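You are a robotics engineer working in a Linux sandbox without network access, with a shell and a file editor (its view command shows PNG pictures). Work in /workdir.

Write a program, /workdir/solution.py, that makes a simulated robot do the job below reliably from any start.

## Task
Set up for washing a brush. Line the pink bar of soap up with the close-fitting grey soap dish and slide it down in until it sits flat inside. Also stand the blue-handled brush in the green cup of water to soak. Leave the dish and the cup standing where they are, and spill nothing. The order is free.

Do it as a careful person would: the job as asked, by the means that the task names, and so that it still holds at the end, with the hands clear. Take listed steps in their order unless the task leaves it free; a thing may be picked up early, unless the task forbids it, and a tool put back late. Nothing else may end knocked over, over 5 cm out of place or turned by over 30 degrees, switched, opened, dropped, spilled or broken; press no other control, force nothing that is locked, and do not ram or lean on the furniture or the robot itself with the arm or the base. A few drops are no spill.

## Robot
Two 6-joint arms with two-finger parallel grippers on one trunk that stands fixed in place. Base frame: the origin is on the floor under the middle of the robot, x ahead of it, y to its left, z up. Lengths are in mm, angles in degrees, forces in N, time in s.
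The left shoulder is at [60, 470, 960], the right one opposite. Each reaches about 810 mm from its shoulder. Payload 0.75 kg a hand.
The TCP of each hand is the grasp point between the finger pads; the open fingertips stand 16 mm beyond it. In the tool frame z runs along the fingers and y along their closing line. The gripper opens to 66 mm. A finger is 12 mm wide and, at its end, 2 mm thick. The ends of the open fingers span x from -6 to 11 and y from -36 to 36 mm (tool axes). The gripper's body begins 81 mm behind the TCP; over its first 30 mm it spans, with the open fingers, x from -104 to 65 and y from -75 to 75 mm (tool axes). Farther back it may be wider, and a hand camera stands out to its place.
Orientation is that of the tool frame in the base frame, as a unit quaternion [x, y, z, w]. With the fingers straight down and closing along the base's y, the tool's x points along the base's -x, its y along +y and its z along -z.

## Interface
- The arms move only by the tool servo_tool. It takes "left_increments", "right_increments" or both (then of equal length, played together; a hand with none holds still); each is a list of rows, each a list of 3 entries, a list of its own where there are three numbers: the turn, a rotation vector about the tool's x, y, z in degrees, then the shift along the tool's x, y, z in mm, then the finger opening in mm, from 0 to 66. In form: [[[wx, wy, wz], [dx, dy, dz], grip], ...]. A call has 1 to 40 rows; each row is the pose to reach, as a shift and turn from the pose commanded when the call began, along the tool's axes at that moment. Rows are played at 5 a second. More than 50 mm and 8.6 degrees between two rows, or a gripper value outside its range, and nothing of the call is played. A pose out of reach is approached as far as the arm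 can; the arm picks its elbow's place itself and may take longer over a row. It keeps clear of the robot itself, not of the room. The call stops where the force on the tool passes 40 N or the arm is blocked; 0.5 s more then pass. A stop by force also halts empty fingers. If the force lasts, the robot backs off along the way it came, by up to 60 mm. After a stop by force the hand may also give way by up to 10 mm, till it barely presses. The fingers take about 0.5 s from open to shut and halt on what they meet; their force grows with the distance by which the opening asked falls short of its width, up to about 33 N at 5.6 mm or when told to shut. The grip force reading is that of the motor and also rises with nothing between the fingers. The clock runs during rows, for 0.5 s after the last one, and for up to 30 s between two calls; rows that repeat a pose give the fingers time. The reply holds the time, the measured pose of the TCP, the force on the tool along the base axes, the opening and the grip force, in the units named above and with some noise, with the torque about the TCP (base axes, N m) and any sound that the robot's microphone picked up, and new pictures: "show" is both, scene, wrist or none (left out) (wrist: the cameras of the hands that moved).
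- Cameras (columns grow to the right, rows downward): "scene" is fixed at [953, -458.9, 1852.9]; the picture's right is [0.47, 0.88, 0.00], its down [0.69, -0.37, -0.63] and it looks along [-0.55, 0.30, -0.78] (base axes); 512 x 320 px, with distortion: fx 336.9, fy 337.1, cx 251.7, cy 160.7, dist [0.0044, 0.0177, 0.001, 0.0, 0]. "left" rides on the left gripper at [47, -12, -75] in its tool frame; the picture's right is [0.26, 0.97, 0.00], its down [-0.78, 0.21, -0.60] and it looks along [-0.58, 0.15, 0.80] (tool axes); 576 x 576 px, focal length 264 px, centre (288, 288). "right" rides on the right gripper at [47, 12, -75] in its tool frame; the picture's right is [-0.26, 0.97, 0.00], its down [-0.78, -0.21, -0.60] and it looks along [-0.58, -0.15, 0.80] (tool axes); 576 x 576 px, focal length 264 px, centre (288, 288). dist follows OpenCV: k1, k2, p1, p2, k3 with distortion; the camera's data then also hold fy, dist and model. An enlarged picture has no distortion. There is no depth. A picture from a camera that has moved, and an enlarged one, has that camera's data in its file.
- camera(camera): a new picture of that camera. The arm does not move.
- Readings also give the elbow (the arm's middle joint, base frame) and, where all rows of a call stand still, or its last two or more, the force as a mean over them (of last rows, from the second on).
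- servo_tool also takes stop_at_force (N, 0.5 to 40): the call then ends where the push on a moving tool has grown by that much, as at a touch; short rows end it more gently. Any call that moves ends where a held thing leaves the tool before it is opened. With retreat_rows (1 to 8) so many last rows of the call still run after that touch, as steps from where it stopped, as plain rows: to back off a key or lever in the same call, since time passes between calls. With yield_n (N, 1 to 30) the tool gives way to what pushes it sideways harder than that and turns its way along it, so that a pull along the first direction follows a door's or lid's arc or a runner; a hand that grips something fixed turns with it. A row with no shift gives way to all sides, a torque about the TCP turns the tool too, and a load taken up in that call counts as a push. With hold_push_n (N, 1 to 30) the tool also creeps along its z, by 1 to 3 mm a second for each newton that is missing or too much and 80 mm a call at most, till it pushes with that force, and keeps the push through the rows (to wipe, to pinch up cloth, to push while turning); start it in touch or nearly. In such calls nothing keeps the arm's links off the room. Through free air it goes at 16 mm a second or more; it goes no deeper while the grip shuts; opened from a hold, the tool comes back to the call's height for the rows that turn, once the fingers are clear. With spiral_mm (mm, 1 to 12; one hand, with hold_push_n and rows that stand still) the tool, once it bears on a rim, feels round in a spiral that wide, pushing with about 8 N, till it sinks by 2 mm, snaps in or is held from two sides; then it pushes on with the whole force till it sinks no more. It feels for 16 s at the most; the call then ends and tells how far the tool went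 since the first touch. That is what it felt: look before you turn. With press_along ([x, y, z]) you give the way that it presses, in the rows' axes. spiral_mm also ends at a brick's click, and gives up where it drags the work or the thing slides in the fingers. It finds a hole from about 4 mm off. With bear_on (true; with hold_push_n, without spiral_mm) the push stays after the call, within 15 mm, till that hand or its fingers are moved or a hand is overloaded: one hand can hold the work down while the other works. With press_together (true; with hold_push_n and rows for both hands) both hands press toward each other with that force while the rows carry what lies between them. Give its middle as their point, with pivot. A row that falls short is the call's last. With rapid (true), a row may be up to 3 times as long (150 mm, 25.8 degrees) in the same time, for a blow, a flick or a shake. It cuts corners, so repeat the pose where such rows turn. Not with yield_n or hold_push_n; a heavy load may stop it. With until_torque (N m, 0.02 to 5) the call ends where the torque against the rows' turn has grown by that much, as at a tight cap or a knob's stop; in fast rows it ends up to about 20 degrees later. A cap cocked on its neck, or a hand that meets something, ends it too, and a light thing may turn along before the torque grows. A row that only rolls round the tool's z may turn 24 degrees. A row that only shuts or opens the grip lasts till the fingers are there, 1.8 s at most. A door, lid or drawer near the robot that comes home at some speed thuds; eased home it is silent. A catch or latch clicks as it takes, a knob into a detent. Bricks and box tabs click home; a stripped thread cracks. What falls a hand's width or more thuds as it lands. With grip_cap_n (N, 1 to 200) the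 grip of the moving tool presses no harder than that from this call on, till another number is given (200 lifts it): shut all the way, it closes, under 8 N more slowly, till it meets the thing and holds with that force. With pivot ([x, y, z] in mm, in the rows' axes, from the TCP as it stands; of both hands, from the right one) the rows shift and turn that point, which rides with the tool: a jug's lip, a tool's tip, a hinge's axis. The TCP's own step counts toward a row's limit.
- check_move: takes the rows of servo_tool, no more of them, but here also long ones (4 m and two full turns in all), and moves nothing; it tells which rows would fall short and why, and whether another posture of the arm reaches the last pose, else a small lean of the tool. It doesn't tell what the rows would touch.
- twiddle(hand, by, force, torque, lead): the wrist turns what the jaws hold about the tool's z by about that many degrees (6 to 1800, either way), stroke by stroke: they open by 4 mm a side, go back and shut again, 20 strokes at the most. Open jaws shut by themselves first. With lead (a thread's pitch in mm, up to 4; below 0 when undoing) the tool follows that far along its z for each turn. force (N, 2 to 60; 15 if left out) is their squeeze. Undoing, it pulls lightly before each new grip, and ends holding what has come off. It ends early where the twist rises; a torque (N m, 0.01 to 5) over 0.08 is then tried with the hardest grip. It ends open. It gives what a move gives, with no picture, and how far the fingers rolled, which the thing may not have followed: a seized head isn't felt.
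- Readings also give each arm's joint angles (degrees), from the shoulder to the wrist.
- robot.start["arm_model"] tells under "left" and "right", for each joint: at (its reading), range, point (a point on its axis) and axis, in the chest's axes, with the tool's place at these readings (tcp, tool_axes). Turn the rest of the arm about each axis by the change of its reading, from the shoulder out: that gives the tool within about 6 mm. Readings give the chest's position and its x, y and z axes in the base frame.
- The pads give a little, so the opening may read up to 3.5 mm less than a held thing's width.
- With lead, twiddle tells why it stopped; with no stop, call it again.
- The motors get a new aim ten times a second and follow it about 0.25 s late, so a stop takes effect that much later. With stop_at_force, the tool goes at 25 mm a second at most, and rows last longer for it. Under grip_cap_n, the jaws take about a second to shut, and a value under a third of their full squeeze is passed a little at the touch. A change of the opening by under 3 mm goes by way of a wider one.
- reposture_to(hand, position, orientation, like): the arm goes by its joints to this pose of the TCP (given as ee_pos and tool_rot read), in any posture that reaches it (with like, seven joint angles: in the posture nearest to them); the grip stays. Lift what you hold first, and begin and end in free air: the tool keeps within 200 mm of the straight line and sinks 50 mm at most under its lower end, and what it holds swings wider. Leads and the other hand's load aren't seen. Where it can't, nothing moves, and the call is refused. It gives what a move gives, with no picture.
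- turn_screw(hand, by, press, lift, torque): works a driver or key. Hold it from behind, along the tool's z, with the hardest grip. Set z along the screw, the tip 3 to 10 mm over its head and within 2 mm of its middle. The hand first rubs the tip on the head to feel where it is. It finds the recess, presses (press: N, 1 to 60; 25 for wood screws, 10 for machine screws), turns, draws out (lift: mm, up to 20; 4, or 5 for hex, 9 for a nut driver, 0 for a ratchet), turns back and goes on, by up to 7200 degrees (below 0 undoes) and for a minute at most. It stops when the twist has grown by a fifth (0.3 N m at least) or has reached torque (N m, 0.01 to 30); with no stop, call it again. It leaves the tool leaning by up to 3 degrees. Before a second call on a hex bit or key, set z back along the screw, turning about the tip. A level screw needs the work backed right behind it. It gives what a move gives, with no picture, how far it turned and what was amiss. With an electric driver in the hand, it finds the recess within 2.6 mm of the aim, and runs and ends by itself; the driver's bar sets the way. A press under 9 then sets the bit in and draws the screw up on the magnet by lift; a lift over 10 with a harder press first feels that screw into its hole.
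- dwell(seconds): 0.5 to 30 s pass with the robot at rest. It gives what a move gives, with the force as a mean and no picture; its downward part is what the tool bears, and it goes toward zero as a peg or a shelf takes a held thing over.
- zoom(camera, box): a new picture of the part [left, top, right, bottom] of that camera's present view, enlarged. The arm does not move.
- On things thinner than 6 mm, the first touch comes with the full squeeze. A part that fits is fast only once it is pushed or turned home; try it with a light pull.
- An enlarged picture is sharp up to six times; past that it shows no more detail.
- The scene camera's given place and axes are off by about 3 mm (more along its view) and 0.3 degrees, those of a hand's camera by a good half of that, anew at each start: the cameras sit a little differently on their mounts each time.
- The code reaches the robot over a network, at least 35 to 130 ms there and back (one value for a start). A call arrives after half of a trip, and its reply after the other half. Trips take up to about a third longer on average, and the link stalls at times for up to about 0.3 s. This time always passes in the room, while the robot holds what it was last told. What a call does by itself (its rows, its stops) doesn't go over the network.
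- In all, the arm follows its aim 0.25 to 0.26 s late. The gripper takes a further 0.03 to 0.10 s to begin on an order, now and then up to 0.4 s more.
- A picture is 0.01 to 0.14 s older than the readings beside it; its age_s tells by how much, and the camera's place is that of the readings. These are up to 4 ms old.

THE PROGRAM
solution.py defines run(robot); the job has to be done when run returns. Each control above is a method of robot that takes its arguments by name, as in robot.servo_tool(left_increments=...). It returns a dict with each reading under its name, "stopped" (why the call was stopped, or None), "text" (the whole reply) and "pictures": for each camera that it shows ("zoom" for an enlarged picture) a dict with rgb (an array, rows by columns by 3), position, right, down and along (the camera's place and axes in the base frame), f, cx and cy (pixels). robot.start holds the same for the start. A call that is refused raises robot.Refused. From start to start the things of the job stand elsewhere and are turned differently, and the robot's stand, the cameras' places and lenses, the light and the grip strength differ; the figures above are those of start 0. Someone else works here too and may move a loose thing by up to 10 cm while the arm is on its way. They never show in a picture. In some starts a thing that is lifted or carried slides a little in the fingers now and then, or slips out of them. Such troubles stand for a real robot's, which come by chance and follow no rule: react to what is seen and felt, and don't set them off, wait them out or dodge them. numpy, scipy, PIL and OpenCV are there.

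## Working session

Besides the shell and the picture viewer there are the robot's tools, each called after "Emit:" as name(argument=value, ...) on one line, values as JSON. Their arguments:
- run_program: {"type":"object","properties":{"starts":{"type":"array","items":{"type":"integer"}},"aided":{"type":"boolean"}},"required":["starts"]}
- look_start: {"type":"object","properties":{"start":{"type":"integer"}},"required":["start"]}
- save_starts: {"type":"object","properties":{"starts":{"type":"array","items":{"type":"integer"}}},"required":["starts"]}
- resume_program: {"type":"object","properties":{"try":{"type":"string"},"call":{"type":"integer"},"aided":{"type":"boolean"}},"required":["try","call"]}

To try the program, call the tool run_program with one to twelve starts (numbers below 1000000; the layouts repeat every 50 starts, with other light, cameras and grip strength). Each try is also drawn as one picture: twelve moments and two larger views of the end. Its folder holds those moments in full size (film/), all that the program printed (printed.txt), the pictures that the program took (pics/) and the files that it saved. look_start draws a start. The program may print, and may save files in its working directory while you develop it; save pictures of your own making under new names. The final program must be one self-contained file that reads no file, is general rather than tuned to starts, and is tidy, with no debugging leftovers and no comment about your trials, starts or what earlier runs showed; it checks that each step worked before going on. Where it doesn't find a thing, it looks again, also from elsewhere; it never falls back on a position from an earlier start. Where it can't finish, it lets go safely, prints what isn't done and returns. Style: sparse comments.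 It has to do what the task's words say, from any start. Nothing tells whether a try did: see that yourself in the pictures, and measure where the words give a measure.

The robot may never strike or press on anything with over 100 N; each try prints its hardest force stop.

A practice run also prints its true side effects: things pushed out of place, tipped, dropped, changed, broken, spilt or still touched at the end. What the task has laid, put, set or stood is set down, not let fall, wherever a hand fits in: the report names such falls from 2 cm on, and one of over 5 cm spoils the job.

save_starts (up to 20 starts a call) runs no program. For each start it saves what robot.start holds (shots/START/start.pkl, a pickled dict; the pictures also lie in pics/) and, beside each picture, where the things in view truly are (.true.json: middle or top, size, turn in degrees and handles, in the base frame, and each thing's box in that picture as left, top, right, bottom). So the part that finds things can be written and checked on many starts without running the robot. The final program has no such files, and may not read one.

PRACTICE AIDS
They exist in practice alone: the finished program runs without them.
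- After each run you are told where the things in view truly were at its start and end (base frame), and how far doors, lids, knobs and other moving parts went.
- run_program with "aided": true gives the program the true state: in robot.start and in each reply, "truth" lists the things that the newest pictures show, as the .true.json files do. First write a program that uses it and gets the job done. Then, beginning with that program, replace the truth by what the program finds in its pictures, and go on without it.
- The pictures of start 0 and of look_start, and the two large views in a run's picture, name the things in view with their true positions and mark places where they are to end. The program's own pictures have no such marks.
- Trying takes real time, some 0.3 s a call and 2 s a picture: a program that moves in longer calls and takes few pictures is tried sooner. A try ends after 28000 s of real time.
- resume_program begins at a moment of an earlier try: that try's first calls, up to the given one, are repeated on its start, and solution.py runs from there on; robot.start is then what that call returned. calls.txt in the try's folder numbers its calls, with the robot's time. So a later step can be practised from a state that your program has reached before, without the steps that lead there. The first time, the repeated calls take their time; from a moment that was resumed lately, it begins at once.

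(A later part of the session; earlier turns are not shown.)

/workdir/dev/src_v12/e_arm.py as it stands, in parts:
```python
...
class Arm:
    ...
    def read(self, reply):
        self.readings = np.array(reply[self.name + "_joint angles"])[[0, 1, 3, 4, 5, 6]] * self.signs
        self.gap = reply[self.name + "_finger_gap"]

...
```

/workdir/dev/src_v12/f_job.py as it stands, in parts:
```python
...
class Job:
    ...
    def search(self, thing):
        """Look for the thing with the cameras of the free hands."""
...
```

```bash
cd /workdir && ls runs | tail -30; cat runs/058*1148*/dev.txt | head -150
```

```text
056_start2012
056_start2013
056_start2014
056_start2015
056_start2016
056_start2017
056_start2018
056_start2019
056_start2020
056_start2021
056_start2022
056_start2023
057_start2012
057_start2014
057_start2019
057_start2020
057_start2022
057_start2023
058_start1001
058_start1004
058_start1012
058_start1020
058_start1022
058_start1038
058_start1044
058_start1110
058_start1148
058_start2012
058_start2022
058_start2023
   #10 hand left located False off [0.0 0.0 0.0 0.0 0.0 0.0] [0.0 0.0 0.0] at [ 302.7  468.8 1155.6] 2.4s
   #11 hand right located False off [0.0 0.0 0.0 0.0 0.0 0.0] [0.0 0.0 0.0] at [ 302.1 -468.5 1156.0] 2.6s
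   #11 detect cup [(1.15, [553.0, 247.0], 0)]
   #12 detect cup [(1.15, [553.0, 247.0], 0)]
   #12 detect dish [(1.0, [596.0, -67.0], 0)]
   #12 detect dish [(0.34, [603.0, -77.0], 0), (0.1, [604.0, -207.0], -171)]
   #13 detect dish [(1.0, [596.0, -67.0], 0)]
   #14 detect soap [(1.0, [622.0, -202.0], 121)]
   #14 detect soap [(1.0, [622.0, -202.0], 122)]
   #14 detect soap [(0.34, [786.0, 374.0], 65)]
   #15 detect soap [(1.0, [622.0, -202.0], 122)]
   #16 detect brush [(0.36, [574.0, 143.0], -66)]
   #16 detect brush [(1.0, [587.0, 76.0], 102)]
   #16 detect brush [(0.4, [588.0, 75.0], 102)]
   #17 detect brush [(0.89, [587.0, 76.0], 101)]
Working on the soap.
#17 GRASP soap right tilt -30 x 0 at [ 622.5 -202.0  875.0] yaw 122.1 pitch -0.0 roll 0.0 0.1s
   #18 t15.2 follow right miss [-0.1 -0.0 -0.0  0.7  0.6 -0.6] lag [-0.13  0.58  0.37  0.23  0.50  0.19] q [ 36.1  45.8  43.0 -32.6  75.2 -86.9] F 27 gap 65.9
   #19 hand right located True off [ 1.2  0.2  0.0 -4.8  0.0  1.1] [-4.1  9.0 -0.2] at [ 612.9 -184.7  978.3] 3.3s
   #20 fit soap v2 sup 0.99 vis 1.80 [ 622.5 -201.6  875.0] yaw 121.7 pitch -0.0 roll 0.0 d [ 0.0  0.0 -0.5  0.3 -0.2  0.0]
   #21 t18.9 follow right miss [ 0.0 -0.0  0.2 -1.0  1.4 -1.9] lag [ 0.31  0.40  0.36 -0.34  0.06 -0.02] q [ 35.2  50.0  44.5 -32.1  73.5 -84.5] F 8 gap 65.9
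   #22 t20.4 follow right miss [ 0.0  0.4  0.1 -0.7  0.0 -2.0] lag [ 0.19  0.56  0.50  0.02 -0.14 -0.04] q [ 35.0  50.2  44.0 -31.7  74.0 -85.0] F 29 gap 65.9
   #23 t22.0 follow right miss [ 0.4 -0.4  0.2  0.9  0.7  4.5] lag [ 0.19  2.78  0.40  0.34 -0.01 -0.25] q [ 35.0  49.7  43.9 -31.9  73.7 -84.9] F 17 gap 65.9
   #24 hand right located True off [ 1.1  0.3 -0.0 -4.8  0.1  1.0] [-4.0  8.9 -0.3] at [ 615.9 -193.8  922.9] 2.6s
   #25 fit soap v2 sup 1.00 vis 1.77 [ 622.5 -201.9  875.0] yaw 121.6 pitch -0.0 roll 0.0 d [ 0.0  0.0 -0.1 -0.2  0.2  0.0]
   #26 t26.0 follow right miss [ 0.0 -0.3  0.2  0.2 -1.2  2.4] lag [ 0.09 -0.09  1.02  0.14 -0.43 -0.22] q [ 34.8  52.5  45.1 -32.1  72.2 -83.1] F 7 gap 65.9
   #27 t27.4 follow right miss [-0.3  0.4 -0.3 -0.6 -1.7 -5.7] lag [-0.19  0.49  0.80 -0.11 -0.23  0.08] q [ 34.8  53.5  44.6 -32.0  72.6 -82.8] F 29 gap 65.9
   #28 hand right located True off [ 1.1  0.2 -0.0 -4.8  0.0  1.0] [-3.9  8.9 -0.3] at [ 614.7 -195.3  881.2] 2.1s
   #29 fit soap v2 sup 0.95 vis 1.73 [ 622.5 -202.0  875.0] yaw 121.5 pitch -0.0 roll 0.0 d [ 0.0  0.0 -0.1 -0.1  0.1  0.0]
   #30 grip right 0 gap 54.4 force 32.5
   #31 t32.5 follow right miss [ 0.1  0.5 -0.2 -1.0  1.8 -3.9] lag [-0.09  3.40  0.37  0.31  0.06  0.15] q [ 34.9  49.7  44.3 -31.4  73.8 -84.8] F 9 gap 54.4
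#31 PICKED soap gap 54.4
   #32 hand right located True off [ 1.1  0.2  0.0 -4.9  0.0  1.0] [-4.0  9.1 -0.3] at [ 613.8 -193.3  920.5] 3.1s
   #33 fit soap v1 sup 0.60 vis 0.81 [ 622.2 -200.9  913.1] yaw 124.0 pitch -1.3 roll -1.7 d [ 0.0 -1.2  1.5 -1.0 -0.4 -0.7]
   #33 stamp 2.1 (true tilt 2 [625.0, -203.0, 915.0])
   #33 inhand [ -5.6  -0.1 -12.3] yaw -5.9 pitch -31.1 roll 15.0
   #34 detect dish [(1.0, [597.0, -67.0], -180)]
   #34 fit dish v1 sup 0.65 vis 0.66 [597.1 -67.5 860.0] yaw 0.3 pitch -0.0 roll 0.0 d [ 0.0  0.0  0.4  0.7 -0.2  0.0]
   #35 t37.7 follow right miss [-0.8  0.3  0.0 -0.7 -1.0 -3.3] lag [-0.09  0.70  0.46 -0.29  0.32  0.17] q [  38.4   43.6   56.2   -9.6   46.5 -138.6] F 25 gap 53.6
   #36 hand right located True off [ 1.2  0.2  0.2 -4.9  0.0  1.1] [-3.6  8.8 -0.5] at [584.6 -71.6 919.5] 3.1s
   #37 fit soap v1 sup 0.70 vis 0.82 [593.8 -69.3 910.2] yaw -179.8 pitch 3.4 roll 0.9 d [ 0.0  3.8 -0.2  1.8  0.6 -2.1]
   #37 stamp 7.5 (true tilt 2 [597.0, -70.0, 912.0])
   #37 inhand [ -3.0   0.8 -12.9] yaw -4.9 pitch -27.4 roll 21.0
   #37 fit dish v2 sup 0.86 vis 1.04 [596.7 -67.3 860.0] yaw -179.9 pitch -0.0 roll 0.0 d [ 0.0  0.0 -0.2  0.3 -0.2  0.0]
   #38 t41.3 follow right miss [ 0.2 -0.3 -0.0  1.5 -0.2  4.2] lag [ 0.12  3.07  0.10 -0.16  0.32  0.08] q [  35.8   43.3   57.9    1.8   42.8 -144.2] F 29 gap 53.6
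   #39 t42.9 follow right miss [ 0.1 -0.2  0.0  1.0 -0.3  3.0] lag [-0.17  0.48  0.03 -0.06  0.29 -0.38] q [  35.8   43.3   58.1    1.9   42.7 -144.3] F 5 gap 53.6
   #40 t44.3 follow right miss [-0.3 -0.2  0.1  0.7 -0.5 -1.0] lag [-0.11  0.69  0.00 -0.13  0.24 -0.25] q [  35.9   43.6   58.2    1.4   42.6 -144.1] F 5 gap 53.6
   #41 hand right located True off [ 1.2  0.2  0.2 -4.8  0.1  1.1] [-3.5  8.5 -0.5] at [588.6 -71.3 912.5] 2.3s
   #42 fit soap v1 sup 0.80 vis 0.82 [597.2 -66.9 903.6] yaw -178.5 pitch 0.4 roll 0.3 d [ 0.0  0.3  1.3  0.1 -0.9  0.5]
   #42 stamp -4.5 (true tilt 6 [601.0, -69.0, 904.0])
   #42 inhand [ -3.0  -0.2 -12.8] yaw -3.4 pitch -27.6 roll 16.2
   #42 fit dish v2 sup 0.81 vis 1.03 [596.8 -67.6 860.0] yaw 179.5 pitch -0.0 roll 0.0 d [ 0.0  0.0 -0.6 -0.0  0.3  0.0]
   #43 t47.5 follow right miss [ 0.0  0.0 -0.0 -1.0 -0.5 -0.9] lag [-0.11  0.38  1.22 -0.03 -0.47 -0.15] q [  37.4   45.8   55.2   -5.1   46.6 -138.4] F 26 gap 53.6
   #44 hand right located True off [ 1.2  0.1  0.2 -4.8  0.1  1.0] [-3.1  8.3 -0.5] at [587.8 -72.3 901.6] 2.5s
   #45 fit soap v1 sup 0.71 vis 0.82 [597.1 -68.7 892.0] yaw -179.0 pitch -2.2 roll -0.0 d [ 0.0 -2.2  1.5 -0.6 -0.2 -0.2]
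   #45 stamp -0.0 (true tilt 2 [600.0, -71.0, 893.0])
   #45 inhand [ -3.5  -0.3 -13.3] yaw -2.5 pitch -30.2 roll 15.4
   #45 fit dish v2 sup 0.95 vis 1.29 [596.7 -68.3 860.0] yaw -179.8 pitch -0.0 roll 0.0 d [0.0 0.0 0.7 0.1 0.7 0.0]
   #46 t53.1 follow right miss [ 0.1 -0.0  0.2  0.5 -0.7 -0.1] lag [-0.21  3.02  0.28  0.33  0.00 -0.64] q [  37.9   45.0   58.9   -8.0   42.0 -135.8] F 29 gap 53.6
   #47 grip right 59.1 gap 58.7 force 0.2
   #48 t57.8 follow right miss [-0.3  0.0 -0.0 -0.5  0.6  3.3] lag [ 0.29  3.01  0.30 -0.43  0.54  0.25] q [  36.6   39.2   56.3   -6.7   50.0 -138.3] F 8 gap 58.7
   #49 hand right located True off [ 1.2  0.1  0.1 -4.9  0.0  1.1] [-3.4  8.5 -0.5] at [587.6 -89.5 962.5] 1.9s
   #49 fit soap v1 sup 0.22 vis 0.92 [605.9 -80.6 953.5] yaw 180.0 pitch 7.7 roll -0.1 d [ 0.0  7.2  0.1 -8.5 -5.4 -0.0]
#49 RELEASED
   #50 fit soap v2 sup 1.00 vis 1.92 [595.1 -67.9 885.8] yaw -177.6 pitch -1.5 roll -0.0 d [ 0.0 -1.5  2.3  1.6 -0.4  1.8]
   #50 stamp 1.9 (true tilt 0 [599.0, -69.0, 884.0])
#50 HOME? soap True [ 1.6 -0.4 25.8] yaw 2.3 pitch -1.5 roll 1.9
   #52 t66.4 follow right miss [ 0.1 -0.2 -0.2  0.9  0.4 -1.2] lag [ 0.26  1.35  0.82 -0.25 -0.26 -0.29] q [  0.0 -19.9  91.0   0.1 108.6   0.2] F 8 gap 58.7
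   #54 grip right 66 gap 65.9 force 0.0
   #55 detect cup [(1.15, [553.0, 247.0], 0)]
   #55 fit cup v1 sup 1.00 vis 1.00 [553.0 247.3 860.0] yaw 0.0 pitch -0.0 roll 0.0 d [0.0 0.0 0.0 0.0 0.0 0.0]
   #56 detect dish [(1.0, [595.0, -71.0], 1)]
   #56 fit dish v1 sup 0.94 vis 1.00 [595.1 -71.2 860.0] yaw -178.7 pitch -0.0 roll 0.0 d [0.0 0.0 1.1 1.6 2.9 0.0]
   #57 fit soap v1 sup 0.98 vis 1.00 [594.5 -67.4 884.6] yaw 3.3 pitch 2.6 roll 0.0 d [-0.0  2.6  2.0 -0.5  3.8  0.6]
   #57 stamp -0.9 (true tilt 0 [599.0, -69.0, 884.0])
#57 HOME? soap True [-0.5  3.8 24.6] yaw 2.0 pitch 2.6 roll -0.9
   #59 detect brush [(0.95, [587.0, 76.0], 101)]
Working on the brush.
#59 GRASP brush left tilt 25 x 0 at [586.8  75.6 866.5] yaw 101.5 pitch -0.0 roll 0.0 0.3s
   #60 grip left 34 gap 33.8 force 0.1
   #61 t77.8 follow left miss [-0.0 -0.1 -0.1  1.0 -0.8  0.2] lag [ 0.14  0.57  0.25  0.28  0.52 -0.29] q [-31.3  45.7  43.2 -20.0  62.5  50.2] F 11 gap 33.8
   #62 hand left located True off [-0.1  0.1  0.2 -0.4 -0.7  1.9] [-3.4  2.5 -0.5] at [582.1  79.6 966.8] 3.0s
   #63 fit brush v2 sup 0.92 vis 1.31 [586.9  75.9 866.5] yaw 101.6 pitch -0.0 roll 0.0 d [ 0.0  0.0  0.1  0.2 -0.1  0.0]
   #64 t81.3 follow left miss [-0.1 -0.4 -0.3 -0.8 -0.4  1.0] lag [-0.21 -0.02  0.66  0.18 -0.14  0.21] q [-31.4  50.3  45.2 -20.5  59.0  52.6] F 9 gap 33.8
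   #65 hand left located True off [ 0.1  0.1  0.1 -0.6 -0.6  2.0] [-3.4  2.3 -0.6] at [584.7  81.1 907.9] 2.3s
   #66 fit brush v2 sup 0.92 vis 1.11 [586.8  76.0 866.5] yaw 101.7 pitch -0.0 roll 0.0 d [0.0 0.0 0.1 0.1 0.1 0.0]
   #67 t84.4 follow left miss [ 0.7  0.1 -0.3 -1.2  0.6 -2.5] lag [ 0.00  0.30  0.34  0.27  0.35 -0.24] q [-31.4  53.2  44.4 -20.1  59.0  52.8] F 33 gap 34.2
   #68 t86.1 follow left miss [ 0.0 -0.1 -0.3  0.6 -0.6  2.3] lag [-0.15  3.36 -0.35  0.36  0.78 -0.24] q [-31.3  53.2  43.7 -20.5  59.2  52.8] F 10 gap 33.8
   #69 hand left located False off [ 0.1  0.1  0.1 -0.6 -0.6  2.0] [-3.4  2.3 -0.6] at [585.4  79.9 883.7] 1.8s
   #69 fit brush v1 sup 1.00 vis 0.55 [587.8  74.3 866.2] yaw 102.4 pitch 0.0 roll 0.0 d [-0.0  0.0  0.7 -1.8 -0.6 -0.3]
   #70 grip left 0 gap 12.2 force 32.8
   #71 t90.7 follow left miss [ 0.1  0.5  0.1 -0.7  1.1  0.6] lag [ 0.11  3.33 -0.37  0.18  0.42 -0.06] q [-31.2  48.7  44.3 -20.1  60.3  51.2] F 31 gap 12.2
#71 PICKED brush gap 12.2
   #72 hand left located True off [-0.0  0.1  0.2 -0.5 -0.5  1.9] [-3.2  1.7 -0.6] at [584.6  81.2 929.0] 2.9s
   #73 fit brush v2 sup 1.00 vis 0.84 [587.4  76.8 912.3] yaw 103.8 pitch 2.3 roll -1.3 d [ 0.0  0.6  0.5  2.2 -1.1  2.4]
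   #73 inhand [ -4.7  -0.4 -16.8] yaw 178.7 pitch -29.6 roll 5.0
#73 TRUE brush-cup [  30.0 -152.0    1.0] tilt 3 est [  29.6 -151.0    1.5] pitch 2 cup [556.0, 247.0, 910.0] [553.0 247.3] {'name': 'blue flat brush bristles', 'centre': [561.0, 197.0, 906.0], 'moves': 'turns', 'axis': [-0.97, -0.24, -0.02], 'pivot': [564.0, 187.0, 906.0], 'now': 0.4, 'shut_open': [0.0, 55.0]}
   #74 detect cup [(1.15, [553.0, 247.0], 0)]
   #74 fit cup v1 sup 1.00 vis 0.54 [552.9 247.3 860.0] yaw 0.0 pitch -0.0 roll 0.0 d [ 0.0  0.0  0.0 -0.1  0.0  0.0]
   #75 t97.2 follow left miss [ 0.4 -0.1  0.5  1.1  1.0 -0.3] lag [-0.09  2.96 -0.14  0.71 -0.17 -0.20] q [ -17.2   37.0   56.8 -103.7   68.5   99.2] F 31 gap 6.1
   #76 t99.3 follow left miss [ 0.0  0.1 -0.1 -0.9 -0.3 -0.5] lag [-0.16  2.63  0.12  0.59 -0.02 -0.15] q [  -7.3   26.4   75.1 -104.1   80.4  104.2] F 23 gap 6.1
   #77 hand left located False off [-0.0  0.1  0.2 -0.5 -0.5  1.9] [-3.2  1.7 -0.6] at [ 550.8  215.8 1182.9] 2.0s
   #78 fit brush v1 sup 0.00 vis 0.60 [ 552.0  198.4 1181.7] yaw 90.3 pitch 72.0 roll 0.1 d [-0.0 -0.0 -0.0  0.0  0.0  0.0]
   #78 fit brush v1 sup 0.92 vis 0.74 [ 551.0  165.5 1173.1] yaw -88.9 pitch 11.9 roll -0.2 d [-0.0  4.1 -1.2  0.8  0.9 -2.5]
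Coming in afresh with the brush: it has moved in the fingers.
   #79 detect cup [(1.15, [553.0, 247.0], 0)]
   #79 fit cup v1 sup 1.00 vis 1.00 [553.0 247.3 860.0] yaw 0.0 pitch -0.0 roll 0.0 d [0.0 0.0 0.0 0.1 0.0 0.0]
   #80 hand left located False off [-0.0  0.1  0.2 -0.5 -0.5  1.9] [-3.2  1.7 -0.6] at [ 550.8  215.8 1182.9] 1.9s
   #81 fit brush v1 sup 0.77 vis 1.00 [ 550.9  165.5 1173.6] yaw -87.9 pitch 11.0 roll -0.4 d [ 0.0  0.9 -0.9 -0.1  0.1 -0.5]
   #81 inhand [-19.2  -4.5 -47.2] yaw -172.0 pitch 67.1 roll 3.1
#81 TRUE brush-cup [   5.0 -119.0  266.0] tilt 10 est [  -1.4 -101.5  259.8] pitch 11 cup [556.0, 247.0, 910.0] [553.0 247.3] {'name': 'blue flat brush bristles', 'centre': [571.0, 24.0, 1166.0], 'moves': 'turns', 'axis': [0.99, 0.08, 0.13], 'pivot': [570.0, 34.0, 1167.0], 'now': 0.4, 'shut_open': [0.0, 55.0]}
   #82 detect cup [(1.15, [553.0, 247.0], 0)]
   #82 fit cup v1 sup 1.00 vis 1.00 [553.0 247.3 860.0] yaw 0.0 pitch -0.0 roll 0.0 d [ 0.0  0.0  0.0  0.0 -0.0  0.0]
#82 REST [560.0 380.0 904.8] yaw -40.0 pitch 16.0 roll 0.0 cost 8.9 2.3s
   #83 t107.3 follow left miss [-0.3  0.1 -0.1 -1.4 -0.4  1.7] lag [ 0.12  2.20  0.12 -0.18  0.21 -0.33] q [-25.4  14.5  41.3  -8.3  91.7 140.7] F 33 gap 6.1
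   #84 t108.8 follow left miss [-0.1 -0.4 -0.0 -0.5 -0.8  2.1] lag [-0.08  2.20 -0.22  0.10  0.52 -0.31] q [-25.6  14.5  41.3  -7.8  91.4 140.8] F 11 gap 6.1
   #85 hand left located True off [ 0.1  0.1  0.0 -0.4 -0.3  1.9] [-3.8  0.9 -1.1] at [ 484.5  236.7 1237.8] 3.1s
   #86 fit brush v2 sup 0.84 vis 1.48 [ 529.2  219.6 1192.6] yaw -20.0 pitch 43.1 roll -24.9 d [-0.0  4.4 -2.9 14.4 -5.4 -5.3]
   #86 inhand [-19.9   0.1 -62.8] yaw -179.2 pitch 71.8 roll 0.4
#86 TRUE brush-cup [ -8.0 -34.0 269.0] tilt 128 est [-10.1 -32.7 268.9] pitch 43 cup [556.0, 247.0, 910.0] [553.0 247.3] {'name': 'blue flat brush bristles', 'centre': [620.0, 187.0, 1106.0], 'moves': 'turns', 'axis': [0.04, -0.92, 0.38], 'pivot': [613.0, 190.0, 1113.0], 'now': -0.2, 'shut_open': [0.0, 55.0]}
   #86 fit cup v2 sup 1.00 vis 1.81 [553.0 247.7 860.0] yaw 0.0 pitch -0.0 roll 0.0 d [0.0 0.0 0.0 0.0 0.4 0.0]
   #87 t112.8 follow left miss [ 0.1  0.2 -0.3  0.9 -0.7 -3.3] lag [ 0.13  0.34  0.38 -0.06 -0.21 -0.05] q [-27.9  20.0  42.3  -0.6  97.7 141.7] F 16 gap 6.1
   #88 t114.2 follow left miss [ 0.3  0.4 -0.3 -1.5 -0.0 -0.3] lag [ 0.03  2.41 -0.03  0.02  0.47  0.29] q [-28.0  20.0  41.6  -0.5  98.6 141.7] F 13 gap 6.1
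   #89 hand left located True off [ 0.1  0.0  0.0 -0.4 -0.4  1.9] [-4.2  0.5 -1.6] at [ 487.5  238.9 1175.5] 3.1s
   #90 fit brush v2 sup 0.95 vis 1.52 [ 526.7  232.2 1120.5] yaw -9.5 pitch 54.6 roll -12.1 d [-0.0  0.3 -0.1  2.0  0.1  0.7]
   #90 inhand [-21.2   0.0 -64.5] yaw -179.4 pitch 72.1 roll 0.3
#90 TRUE brush-cup [-14.0 -17.0 195.0] tilt 123 est [-14.9 -17.4 194.2] pitch 55 cup [556.0, 247.0, 910.0] [553.0 247.7] {'name': 'blue flat brush bristles', 'centre': [602.0, 219.0, 1019.0], 'moves': 'turns', 'axis': [0.09, -0.98, 0.18], 'pivot': [596.0, 220.0, 1028.0], 'now': -0.2, 'shut_open': [0.0, 55.0]}
   #90 fit cup v2 sup 0.94 vis 2.00 [553.0 247.6 860.0] yaw 0.0 pitch -0.0 roll 0.0 d [ 0.0  0.0  0.0  0.0 -0.0  0.0]
   #91 t117.8 follow left miss [-0.3 -0.9  0.3  1.4  0.1  3.3] lag [-0.13  0.01  0.19  0.25 -0.29  0.09] q [-27.8  24.2  42.9   0.0 100.4 141.5] F 8 gap 6.1
   #92 t119.2 follow left miss [-0.4  0.2 -0.1  0.4 -1.1 -1.0] lag [-0.03  0.25  0.29  0.08 -0.26 -0.11] q [-27.7  24.6  43.0  -0.7 100.8 141.7] F 16 gap 6.1
   #93 hand left located True off [-0.1  0.0  0.0 -0.3 -0.3  1.9] [-4.0  0.4 -1.6] at [ 493.7  236.7 1124.9] 2.4s
   #94 fit brush v2 sup 0.97 vis 1.55 [ 529.4  234.2 1065.6] yaw -4.0 pitch 58.6 roll -7.8 d [ 0.0 -3.9 -0.7  1.2 -0.6  3.9]
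   #94 inhand [-25.2   0.7 -64.4] yaw 178.4 pitch 68.3 roll -0.4
#94 TRUE brush-cup [-12.0 -14.0 137.0] tilt 120 est [-13.2 -14.2 138.5] pitch 59 cup [556.0, 247.0, 910.0] [553.0 247.6] {'name': 'blue flat brush bristles', 'centre': [598.0, 229.0, 957.0], 'moves': 'turns', 'axis': [0.12, -0.99, 0.11], 'pivot': [593.0, 230.0, 966.0], 'now': 1.5, 'shut_open': [0.0, 55.0]}
   #94 fit cup v2 sup 0.91 vis 1.62 [553.1 247.4 860.0] yaw 0.0 pitch -0.0 roll 0.0 d [ 0.0  0.0  0.0  0.1 -0.3  0.0]
Setback: it slipped out.
   #96 grip left 19.8 gap 19.8 force 0.1
   #98 t133.0 follow left miss [-0.1 -0.1 -0.2  0.2 -1.0  2.0] lag [-0.30  1.53 -0.30  0.09  0.09  0.26] q [ -0.2 -19.7  90.2  -0.1 109.4   0.0] F 15 gap 19.8
   #100 grip left 66 gap 65.9 force 0.0
   #101 detect cup [(1.15, [553.0, 248.0], 0)]
   #101 fit cup v1 sup 1.00 vis 1.00 [553.2 248.4 860.0] yaw 0.0 pitch -0.0 roll 0.0 d [0.0 0.0 0.0 0.1 1.1 0.0]
   #102 detect dish [(1.0, [595.0, -71.0], 1)]
   #102 fit dish v1 sup 0.96 vis 1.00 [595.1 -71.2 860.0] yaw 1.3 pitch -0.0 roll 0.0 d [ 0.0  0.0 -0.0  0.0 -0.0  0.0]
   #103 fit soap v1 sup 0.99 vis 1.00 [594.5 -67.4 884.8] yaw 3.2 pitch 2.3 roll 0.0 d [ 0.0  2.3  1.8 -0.5  3.7  0.8]
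   #103 stamp 0.0 (true tilt 0 [599.0, -69.0, 884.0])
#103 HOME? soap True [-0.5  3.7 24.8] yaw 1.8 pitch 2.3 roll 0.0
   #105 detect brush [(0.93, [608.0, 293.0], -43)]
   #106 detect brush [(1.0, [604.0, 296.0], -43)]
Working on the brush.
#106 GRASP brush left tilt 25 x -42 at [604.3 296.2 866.5] yaw -43.0 pitch -0.0 roll 0.0 0.3s
```

```bash
cd /workdir && for f in runs/0[345]*/dev.txt; do grep -B1 -A2 "slipped out" $f | grep -E "slipped|grip" | tr '\n' ' ' | sed "s|^|$f |" ; grep -q "slipped out" $f && echo; done | cut -c1-260; grep -h "grip .* 0 gap" runs/05*/dev.txt | awk '{print int($6)}' | sort -n | uniq -c
```

```text
runs/032_start109/dev.txt Setback with the soap: it slipped out.    #59 grip right 14.0 gap 14.1 force 0.0 Setback with the soap: it slipped out.    #85 grip right 14.0 gap 14.1 force 0.0 
runs/032_start116/dev.txt Setback with the soap: it slipped out.    #34 grip right 14.0 gap 14.0 force 0.0 
runs/033_start19/dev.txt Setback with the soap: it slipped out.    #28 grip right 14.0 gap 14.0 force 0.0 Setback with the soap: it slipped out.    #51 grip right 14.0 gap 14.0 force 0.0 
runs/033_start33/dev.txt Setback with the soap: it slipped out.    #33 grip right 14.0 gap 14.0 force 0.1 Setback with the soap: it slipped out.    #72 grip right 14.0 gap 14.0 force 0.0 
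runs/034_start103/dev.txt Setback with the soap: it slipped out.    #96 grip right 14.0 gap 14.0 force 0.1 
runs/034_start156/dev.txt Setback with the soap: it slipped out.    #49 grip right 14.0 gap 14.0 force 0.0 
runs/034_start162/dev.txt Setback with the soap: it slipped out.    #37 grip right 14.0 gap 14.0 force 0.1 Setback with the soap: it slipped out.    #65 grip right 14.0 gap 14.0 force 0.0 
runs/035_start12/dev.txt Setback: it slipped out.    #91 grip right 14.0 gap 14.1 force 0.0 Setback: it slipped out.    #183 grip left 14.0 gap 14.1 force 0.1 
runs/035_start25/dev.txt The right hand is not clear yet: it slipped out.    #31 grip right 14.0 gap 14.0 force 0.1 
runs/036_start310/dev.txt Setback: it slipped out.    #34 grip right 14.0 gap 13.9 force 0.0 
runs/040_start511/dev.txt Setback: it slipped out.    #77 grip left 14.0 gap 14.1 force 0.1 Setback: it slipped out.    #154 grip right 14.0 gap 14.1 force 0.1 Setback: it slipped out.    #175 grip right 14.0 gap 14.1 force 0.1 
runs/040_start529/dev.txt Setback: it slipped out.    #92 grip left 14.0 gap 14.1 force 0.0 Setback: it slipped out.    #118 grip right 14.0 gap 14.1 force 0.1 Setback: it slipped out.    #235 grip left 14.0 gap 14.1 force 0.1 
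runs/040_start548/dev.txt Setback: it slipped out.    #120 grip left 14.0 gap 14.0 force 0.1 
runs/041_start511/dev.txt Setback: it slipped out.    #109 grip right 14.0 gap 14.1 force 0.1 Setback: it slipped out.    #132 grip right 14.0 gap 14.1 force 0.0 
runs/041_start598/dev.txt Setback: it slipped out.    #36 grip right 14.0 gap 13.9 force 0.2 
runs/042_start1001/dev.txt Setback: it slipped out.    #33 grip right 14.0 gap 14.0 force 0.1 Setback: it slipped out.    #61 grip right 14.0 gap 14.0 force 0.1 
runs/042_start1002/dev.txt Setback: it slipped out.    #34 grip right 14.0 gap 14.0 force 0.1 
runs/042_start1010/dev.txt Setback: it slipped out.    #28 grip right 14.0 gap 14.1 force 0.0 Setback: it slipped out.    #50 grip right 14.0 gap 14.1 force 0.2 
runs/042_start1012/dev.txt Setback: it slipped out.    #37 grip right 14.0 gap 14.1 force 0.1 
runs/043_start1016/dev.txt Setback: it slipped out.    #54 grip right 14.0 gap 14.1 force 0.0 
runs/043_start1017/dev.txt Setback: it slipped out.    #89 grip left 14.0 gap 13.9 force 0.0 
runs/043_start1021/dev.txt Setback: it slipped out.    #86 grip left 14.0 gap 14.0 force 0.0 
runs/043_start1022/dev.txt Setback: it slipped out.    #38 grip right 14.0 gap 13.9 force 0.1 Setback: it slipped out.    #70 grip left 14.0 gap 13.9 force 0.1 Setback: it slipped out.    #96 grip left 14.0 gap 13.9 force 0.1 Setback: it slipped out.    #148 g
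runs/044_start1027/dev.txt Setback: it slipped out.    #80 grip left 14.0 gap 14.1 force 0.1 
runs/044_start1034/dev.txt Setback: it slipped out.    #76 grip left 14.0 gap 14.0 force 0.1 
runs/044_start1036/dev.txt Setback: it slipped out.    #89 grip left 14.0 gap 14.0 force 0.1 Setback: it slipped out.    #158 grip left 14.0 gap 14.0 force 0.1 
runs/045_start1045/dev.txt Setback: it slipped out.    #48 grip right 14.0 gap 13.9 force 0.0 Setback: it slipped out.    #112 grip left 14.0 gap 13.9 force 0.0 
runs/045_start1047/dev.txt Setback: it slipped out.    #103 grip left 14.0 gap 13.9 force 0.0 
runs/047_start1041/dev.txt Setback: it slipped out.    #35 grip right 14.0 gap 14.1 force 0.1 
runs/050_start1133/dev.txt Setback: it slipped out.    #51 grip left 14.0 gap 13.9 force 0.1 
runs/052_start1146/dev.txt    #28 grip left 0 gap 12.2 force 33.3 Setback: it slipped out.    #30 grip left 14.0 gap 14.0 force 0.0 
runs/055_start1100/dev.txt Setback: it slipped out.    #35 grip right 14.0 gap 13.9 force 0.1 Setback: it slipped out.    #60 grip right 14.0 gap 13.9 force 0.2    #161 grip left 0 gap 12.4 force 32.0 Setback: it slipped out.    #163 grip left 14.0 gap 13.9 fo
runs/055_start1121/dev.txt Setback: it slipped out.    #78 grip left 14.0 gap 14.1 force 0.0 
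runs/055_start1146/dev.txt    #80 grip left 0 gap 12.2 force 32.9 Setback: it slipped out.    #82 grip left 14.0 gap 14.0 force 0.1 
runs/055_start1147/dev.txt Setback: it slipped out.    #41 grip right 14.0 gap 14.0 force 0.1 Setback: it slipped out.    #67 grip right 14.0 gap 14.0 force 0.1 Setback: it slipped out.    #141 grip left 14.0 gap 14.0 force 0.0 
runs/055_start2004/dev.txt Setback: it slipped out.    #75 grip left 14.0 gap 14.1 force 0.1 
runs/057_start2012/dev.txt Setback: it slipped out.    #52 grip right 14.0 gap 13.9 force 0.1 
runs/057_start2020/dev.txt Setback: it slipped out.    #79 grip left 14.0 gap 14.0 force 0.2 
runs/058_start1110/dev.txt Setback: it slipped out.    #77 grip left 14.0 gap 13.9 force 0.0 
runs/058_start1148/dev.txt Setback: it slipped out.    #96 grip left 19.8 gap 19.8 force 0.1 
      2 0
      1 7
      1 8
      3 11
     72 12
     12 13
      1 52
     32 53
      6 54
```

```bash
cd /workdir && cat dev/slips.py; ls runs/058_start1148; cat runs/058_start1148/printed.txt | tail; cat runs/058_start1148/*.txt | grep -i -E "fell|fall|drop|side" | head
```

```text
import glob,re,pickle,numpy as np
np.set_printoptions(precision=0,suppress=True)
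for f in sorted(glob.glob('runs/0[2-5]*/dev.txt')):
    L=open(f).read().splitlines(); held=None
    for i,l in enumerate(L):
        m=re.search(r'#(\d+) PICKED (\w+)',l)
        if m: held=(int(m[1]),m[2])
        m=re.search(r'STOPPED (\d+) stopped in row (\d+) \((\w+) hand\): the held',l)
        if m and held and held[1]=='brush':
            n=int(m[1]); log=pickle.load(open(f.replace('dev.txt','log.pkl'),'rb')); r=log[n][2]
            nxt=next((re.search(r'at \[([^\]]*)\]',x)[1].split() for x in L[i:] if 'GRASP brush' in x),None)
            p=np.array(r[m[3]+'_ee_pos']); rows=len(log[n][1][m[3]+'_increments'])
            e=None if nxt is None else np.array(nxt,float)
            print(f.split('/')[1],'call +',n-held[0],'row',m[2],'/',rows,'hand',p,'lands',e,'dist',None if e is None else round(np.linalg.norm((e-p)[:2])))
calls.txt
dev.txt
film
film.png
log.pkl
pics
printed.txt
solution.py
Coming in afresh with the brush: it has moved in the fingers.
Setback: it slipped out.
Done: the soap lies in the dish and the brush stands in the cup.
cpu 34 calls 151
```

```bash
cd /workdir && cat > dev/leanstat.py <<'E'
import glob,re,sys,numpy as np
rows=[]
for f in sorted(glob.glob('runs/0[45]*/dev.txt')):
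    L=open(f).read().splitlines(); cup=None; last=None
    for l in L:
        m=re.search(r'#(\d+) fit cup .*?\[([^\]]*)\]',l)
        if m: cup=np.array(m[2].split(),float)
        m=re.search(r'#(\d+) fit brush v\d sup ([\d.]+) vis [\d.]+ \[([^\]]*)\] yaw ([-\d.]+) pitch ([-\d.]+)',l)
        if m and cup is not None and float(m[2])>0.5:
            p=np.array(m[3].split(),float); y,t=np.radians([float(m[4]),float(m[5])])
            tip=p+139*np.array([np.cos(t)*np.cos(y),np.cos(t)*np.sin(y),-np.sin(t)])-cup
            if np.degrees(t)>40 and 85<tip[2]<150: rows.append((f.split('/')[1],int(m[1]),round(np.degrees(t)),round(np.hypot(*tip[:2])),round(tip[2])))
a=np.array([r[2:] for r in rows]); print(len(a)); print('pitch pct',np.percentile(a[:,0],[0,2,5,25,50,75,95,100])); print('off',np.percentile(a[:,1],[50,75,90,95,98,100]))
for r in rows:
    if (r[2]<67 or r[3]>20 or r[2]>78): print(r)
E
python dev/leanstat.py
```

```text
190
pitch pct [45.   66.9  69.   71.   72.   73.   77.55 88.  ]
off [12.   13.   16.1  22.   32.64 91.  ]
('040_start548', 299, 70, 22, 150)
('041_start548', 136, 71, 22, 148)
('042_start1000', 128, 80, 6, 126)
('042_start1000', 132, 63, 28, 126)
('043_start1018', 76, 79, 3, 132)
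('043_start1020', 84, 76, 23, 141)
('043_start1020', 88, 76, 22, 103)
('050_start1133', 80, 81, 14, 144)
('051_start1133', 357, 88, 30, 134)
('051_start1133', 361, 83, 22, 109)
('057_start2012', 138, 45, 91, 122)
('058_start1148', 90, 55, 60, 147)
('058_start1148', 94, 59, 52, 87)
('058_start1148', 132, 82, 42, 116)
```

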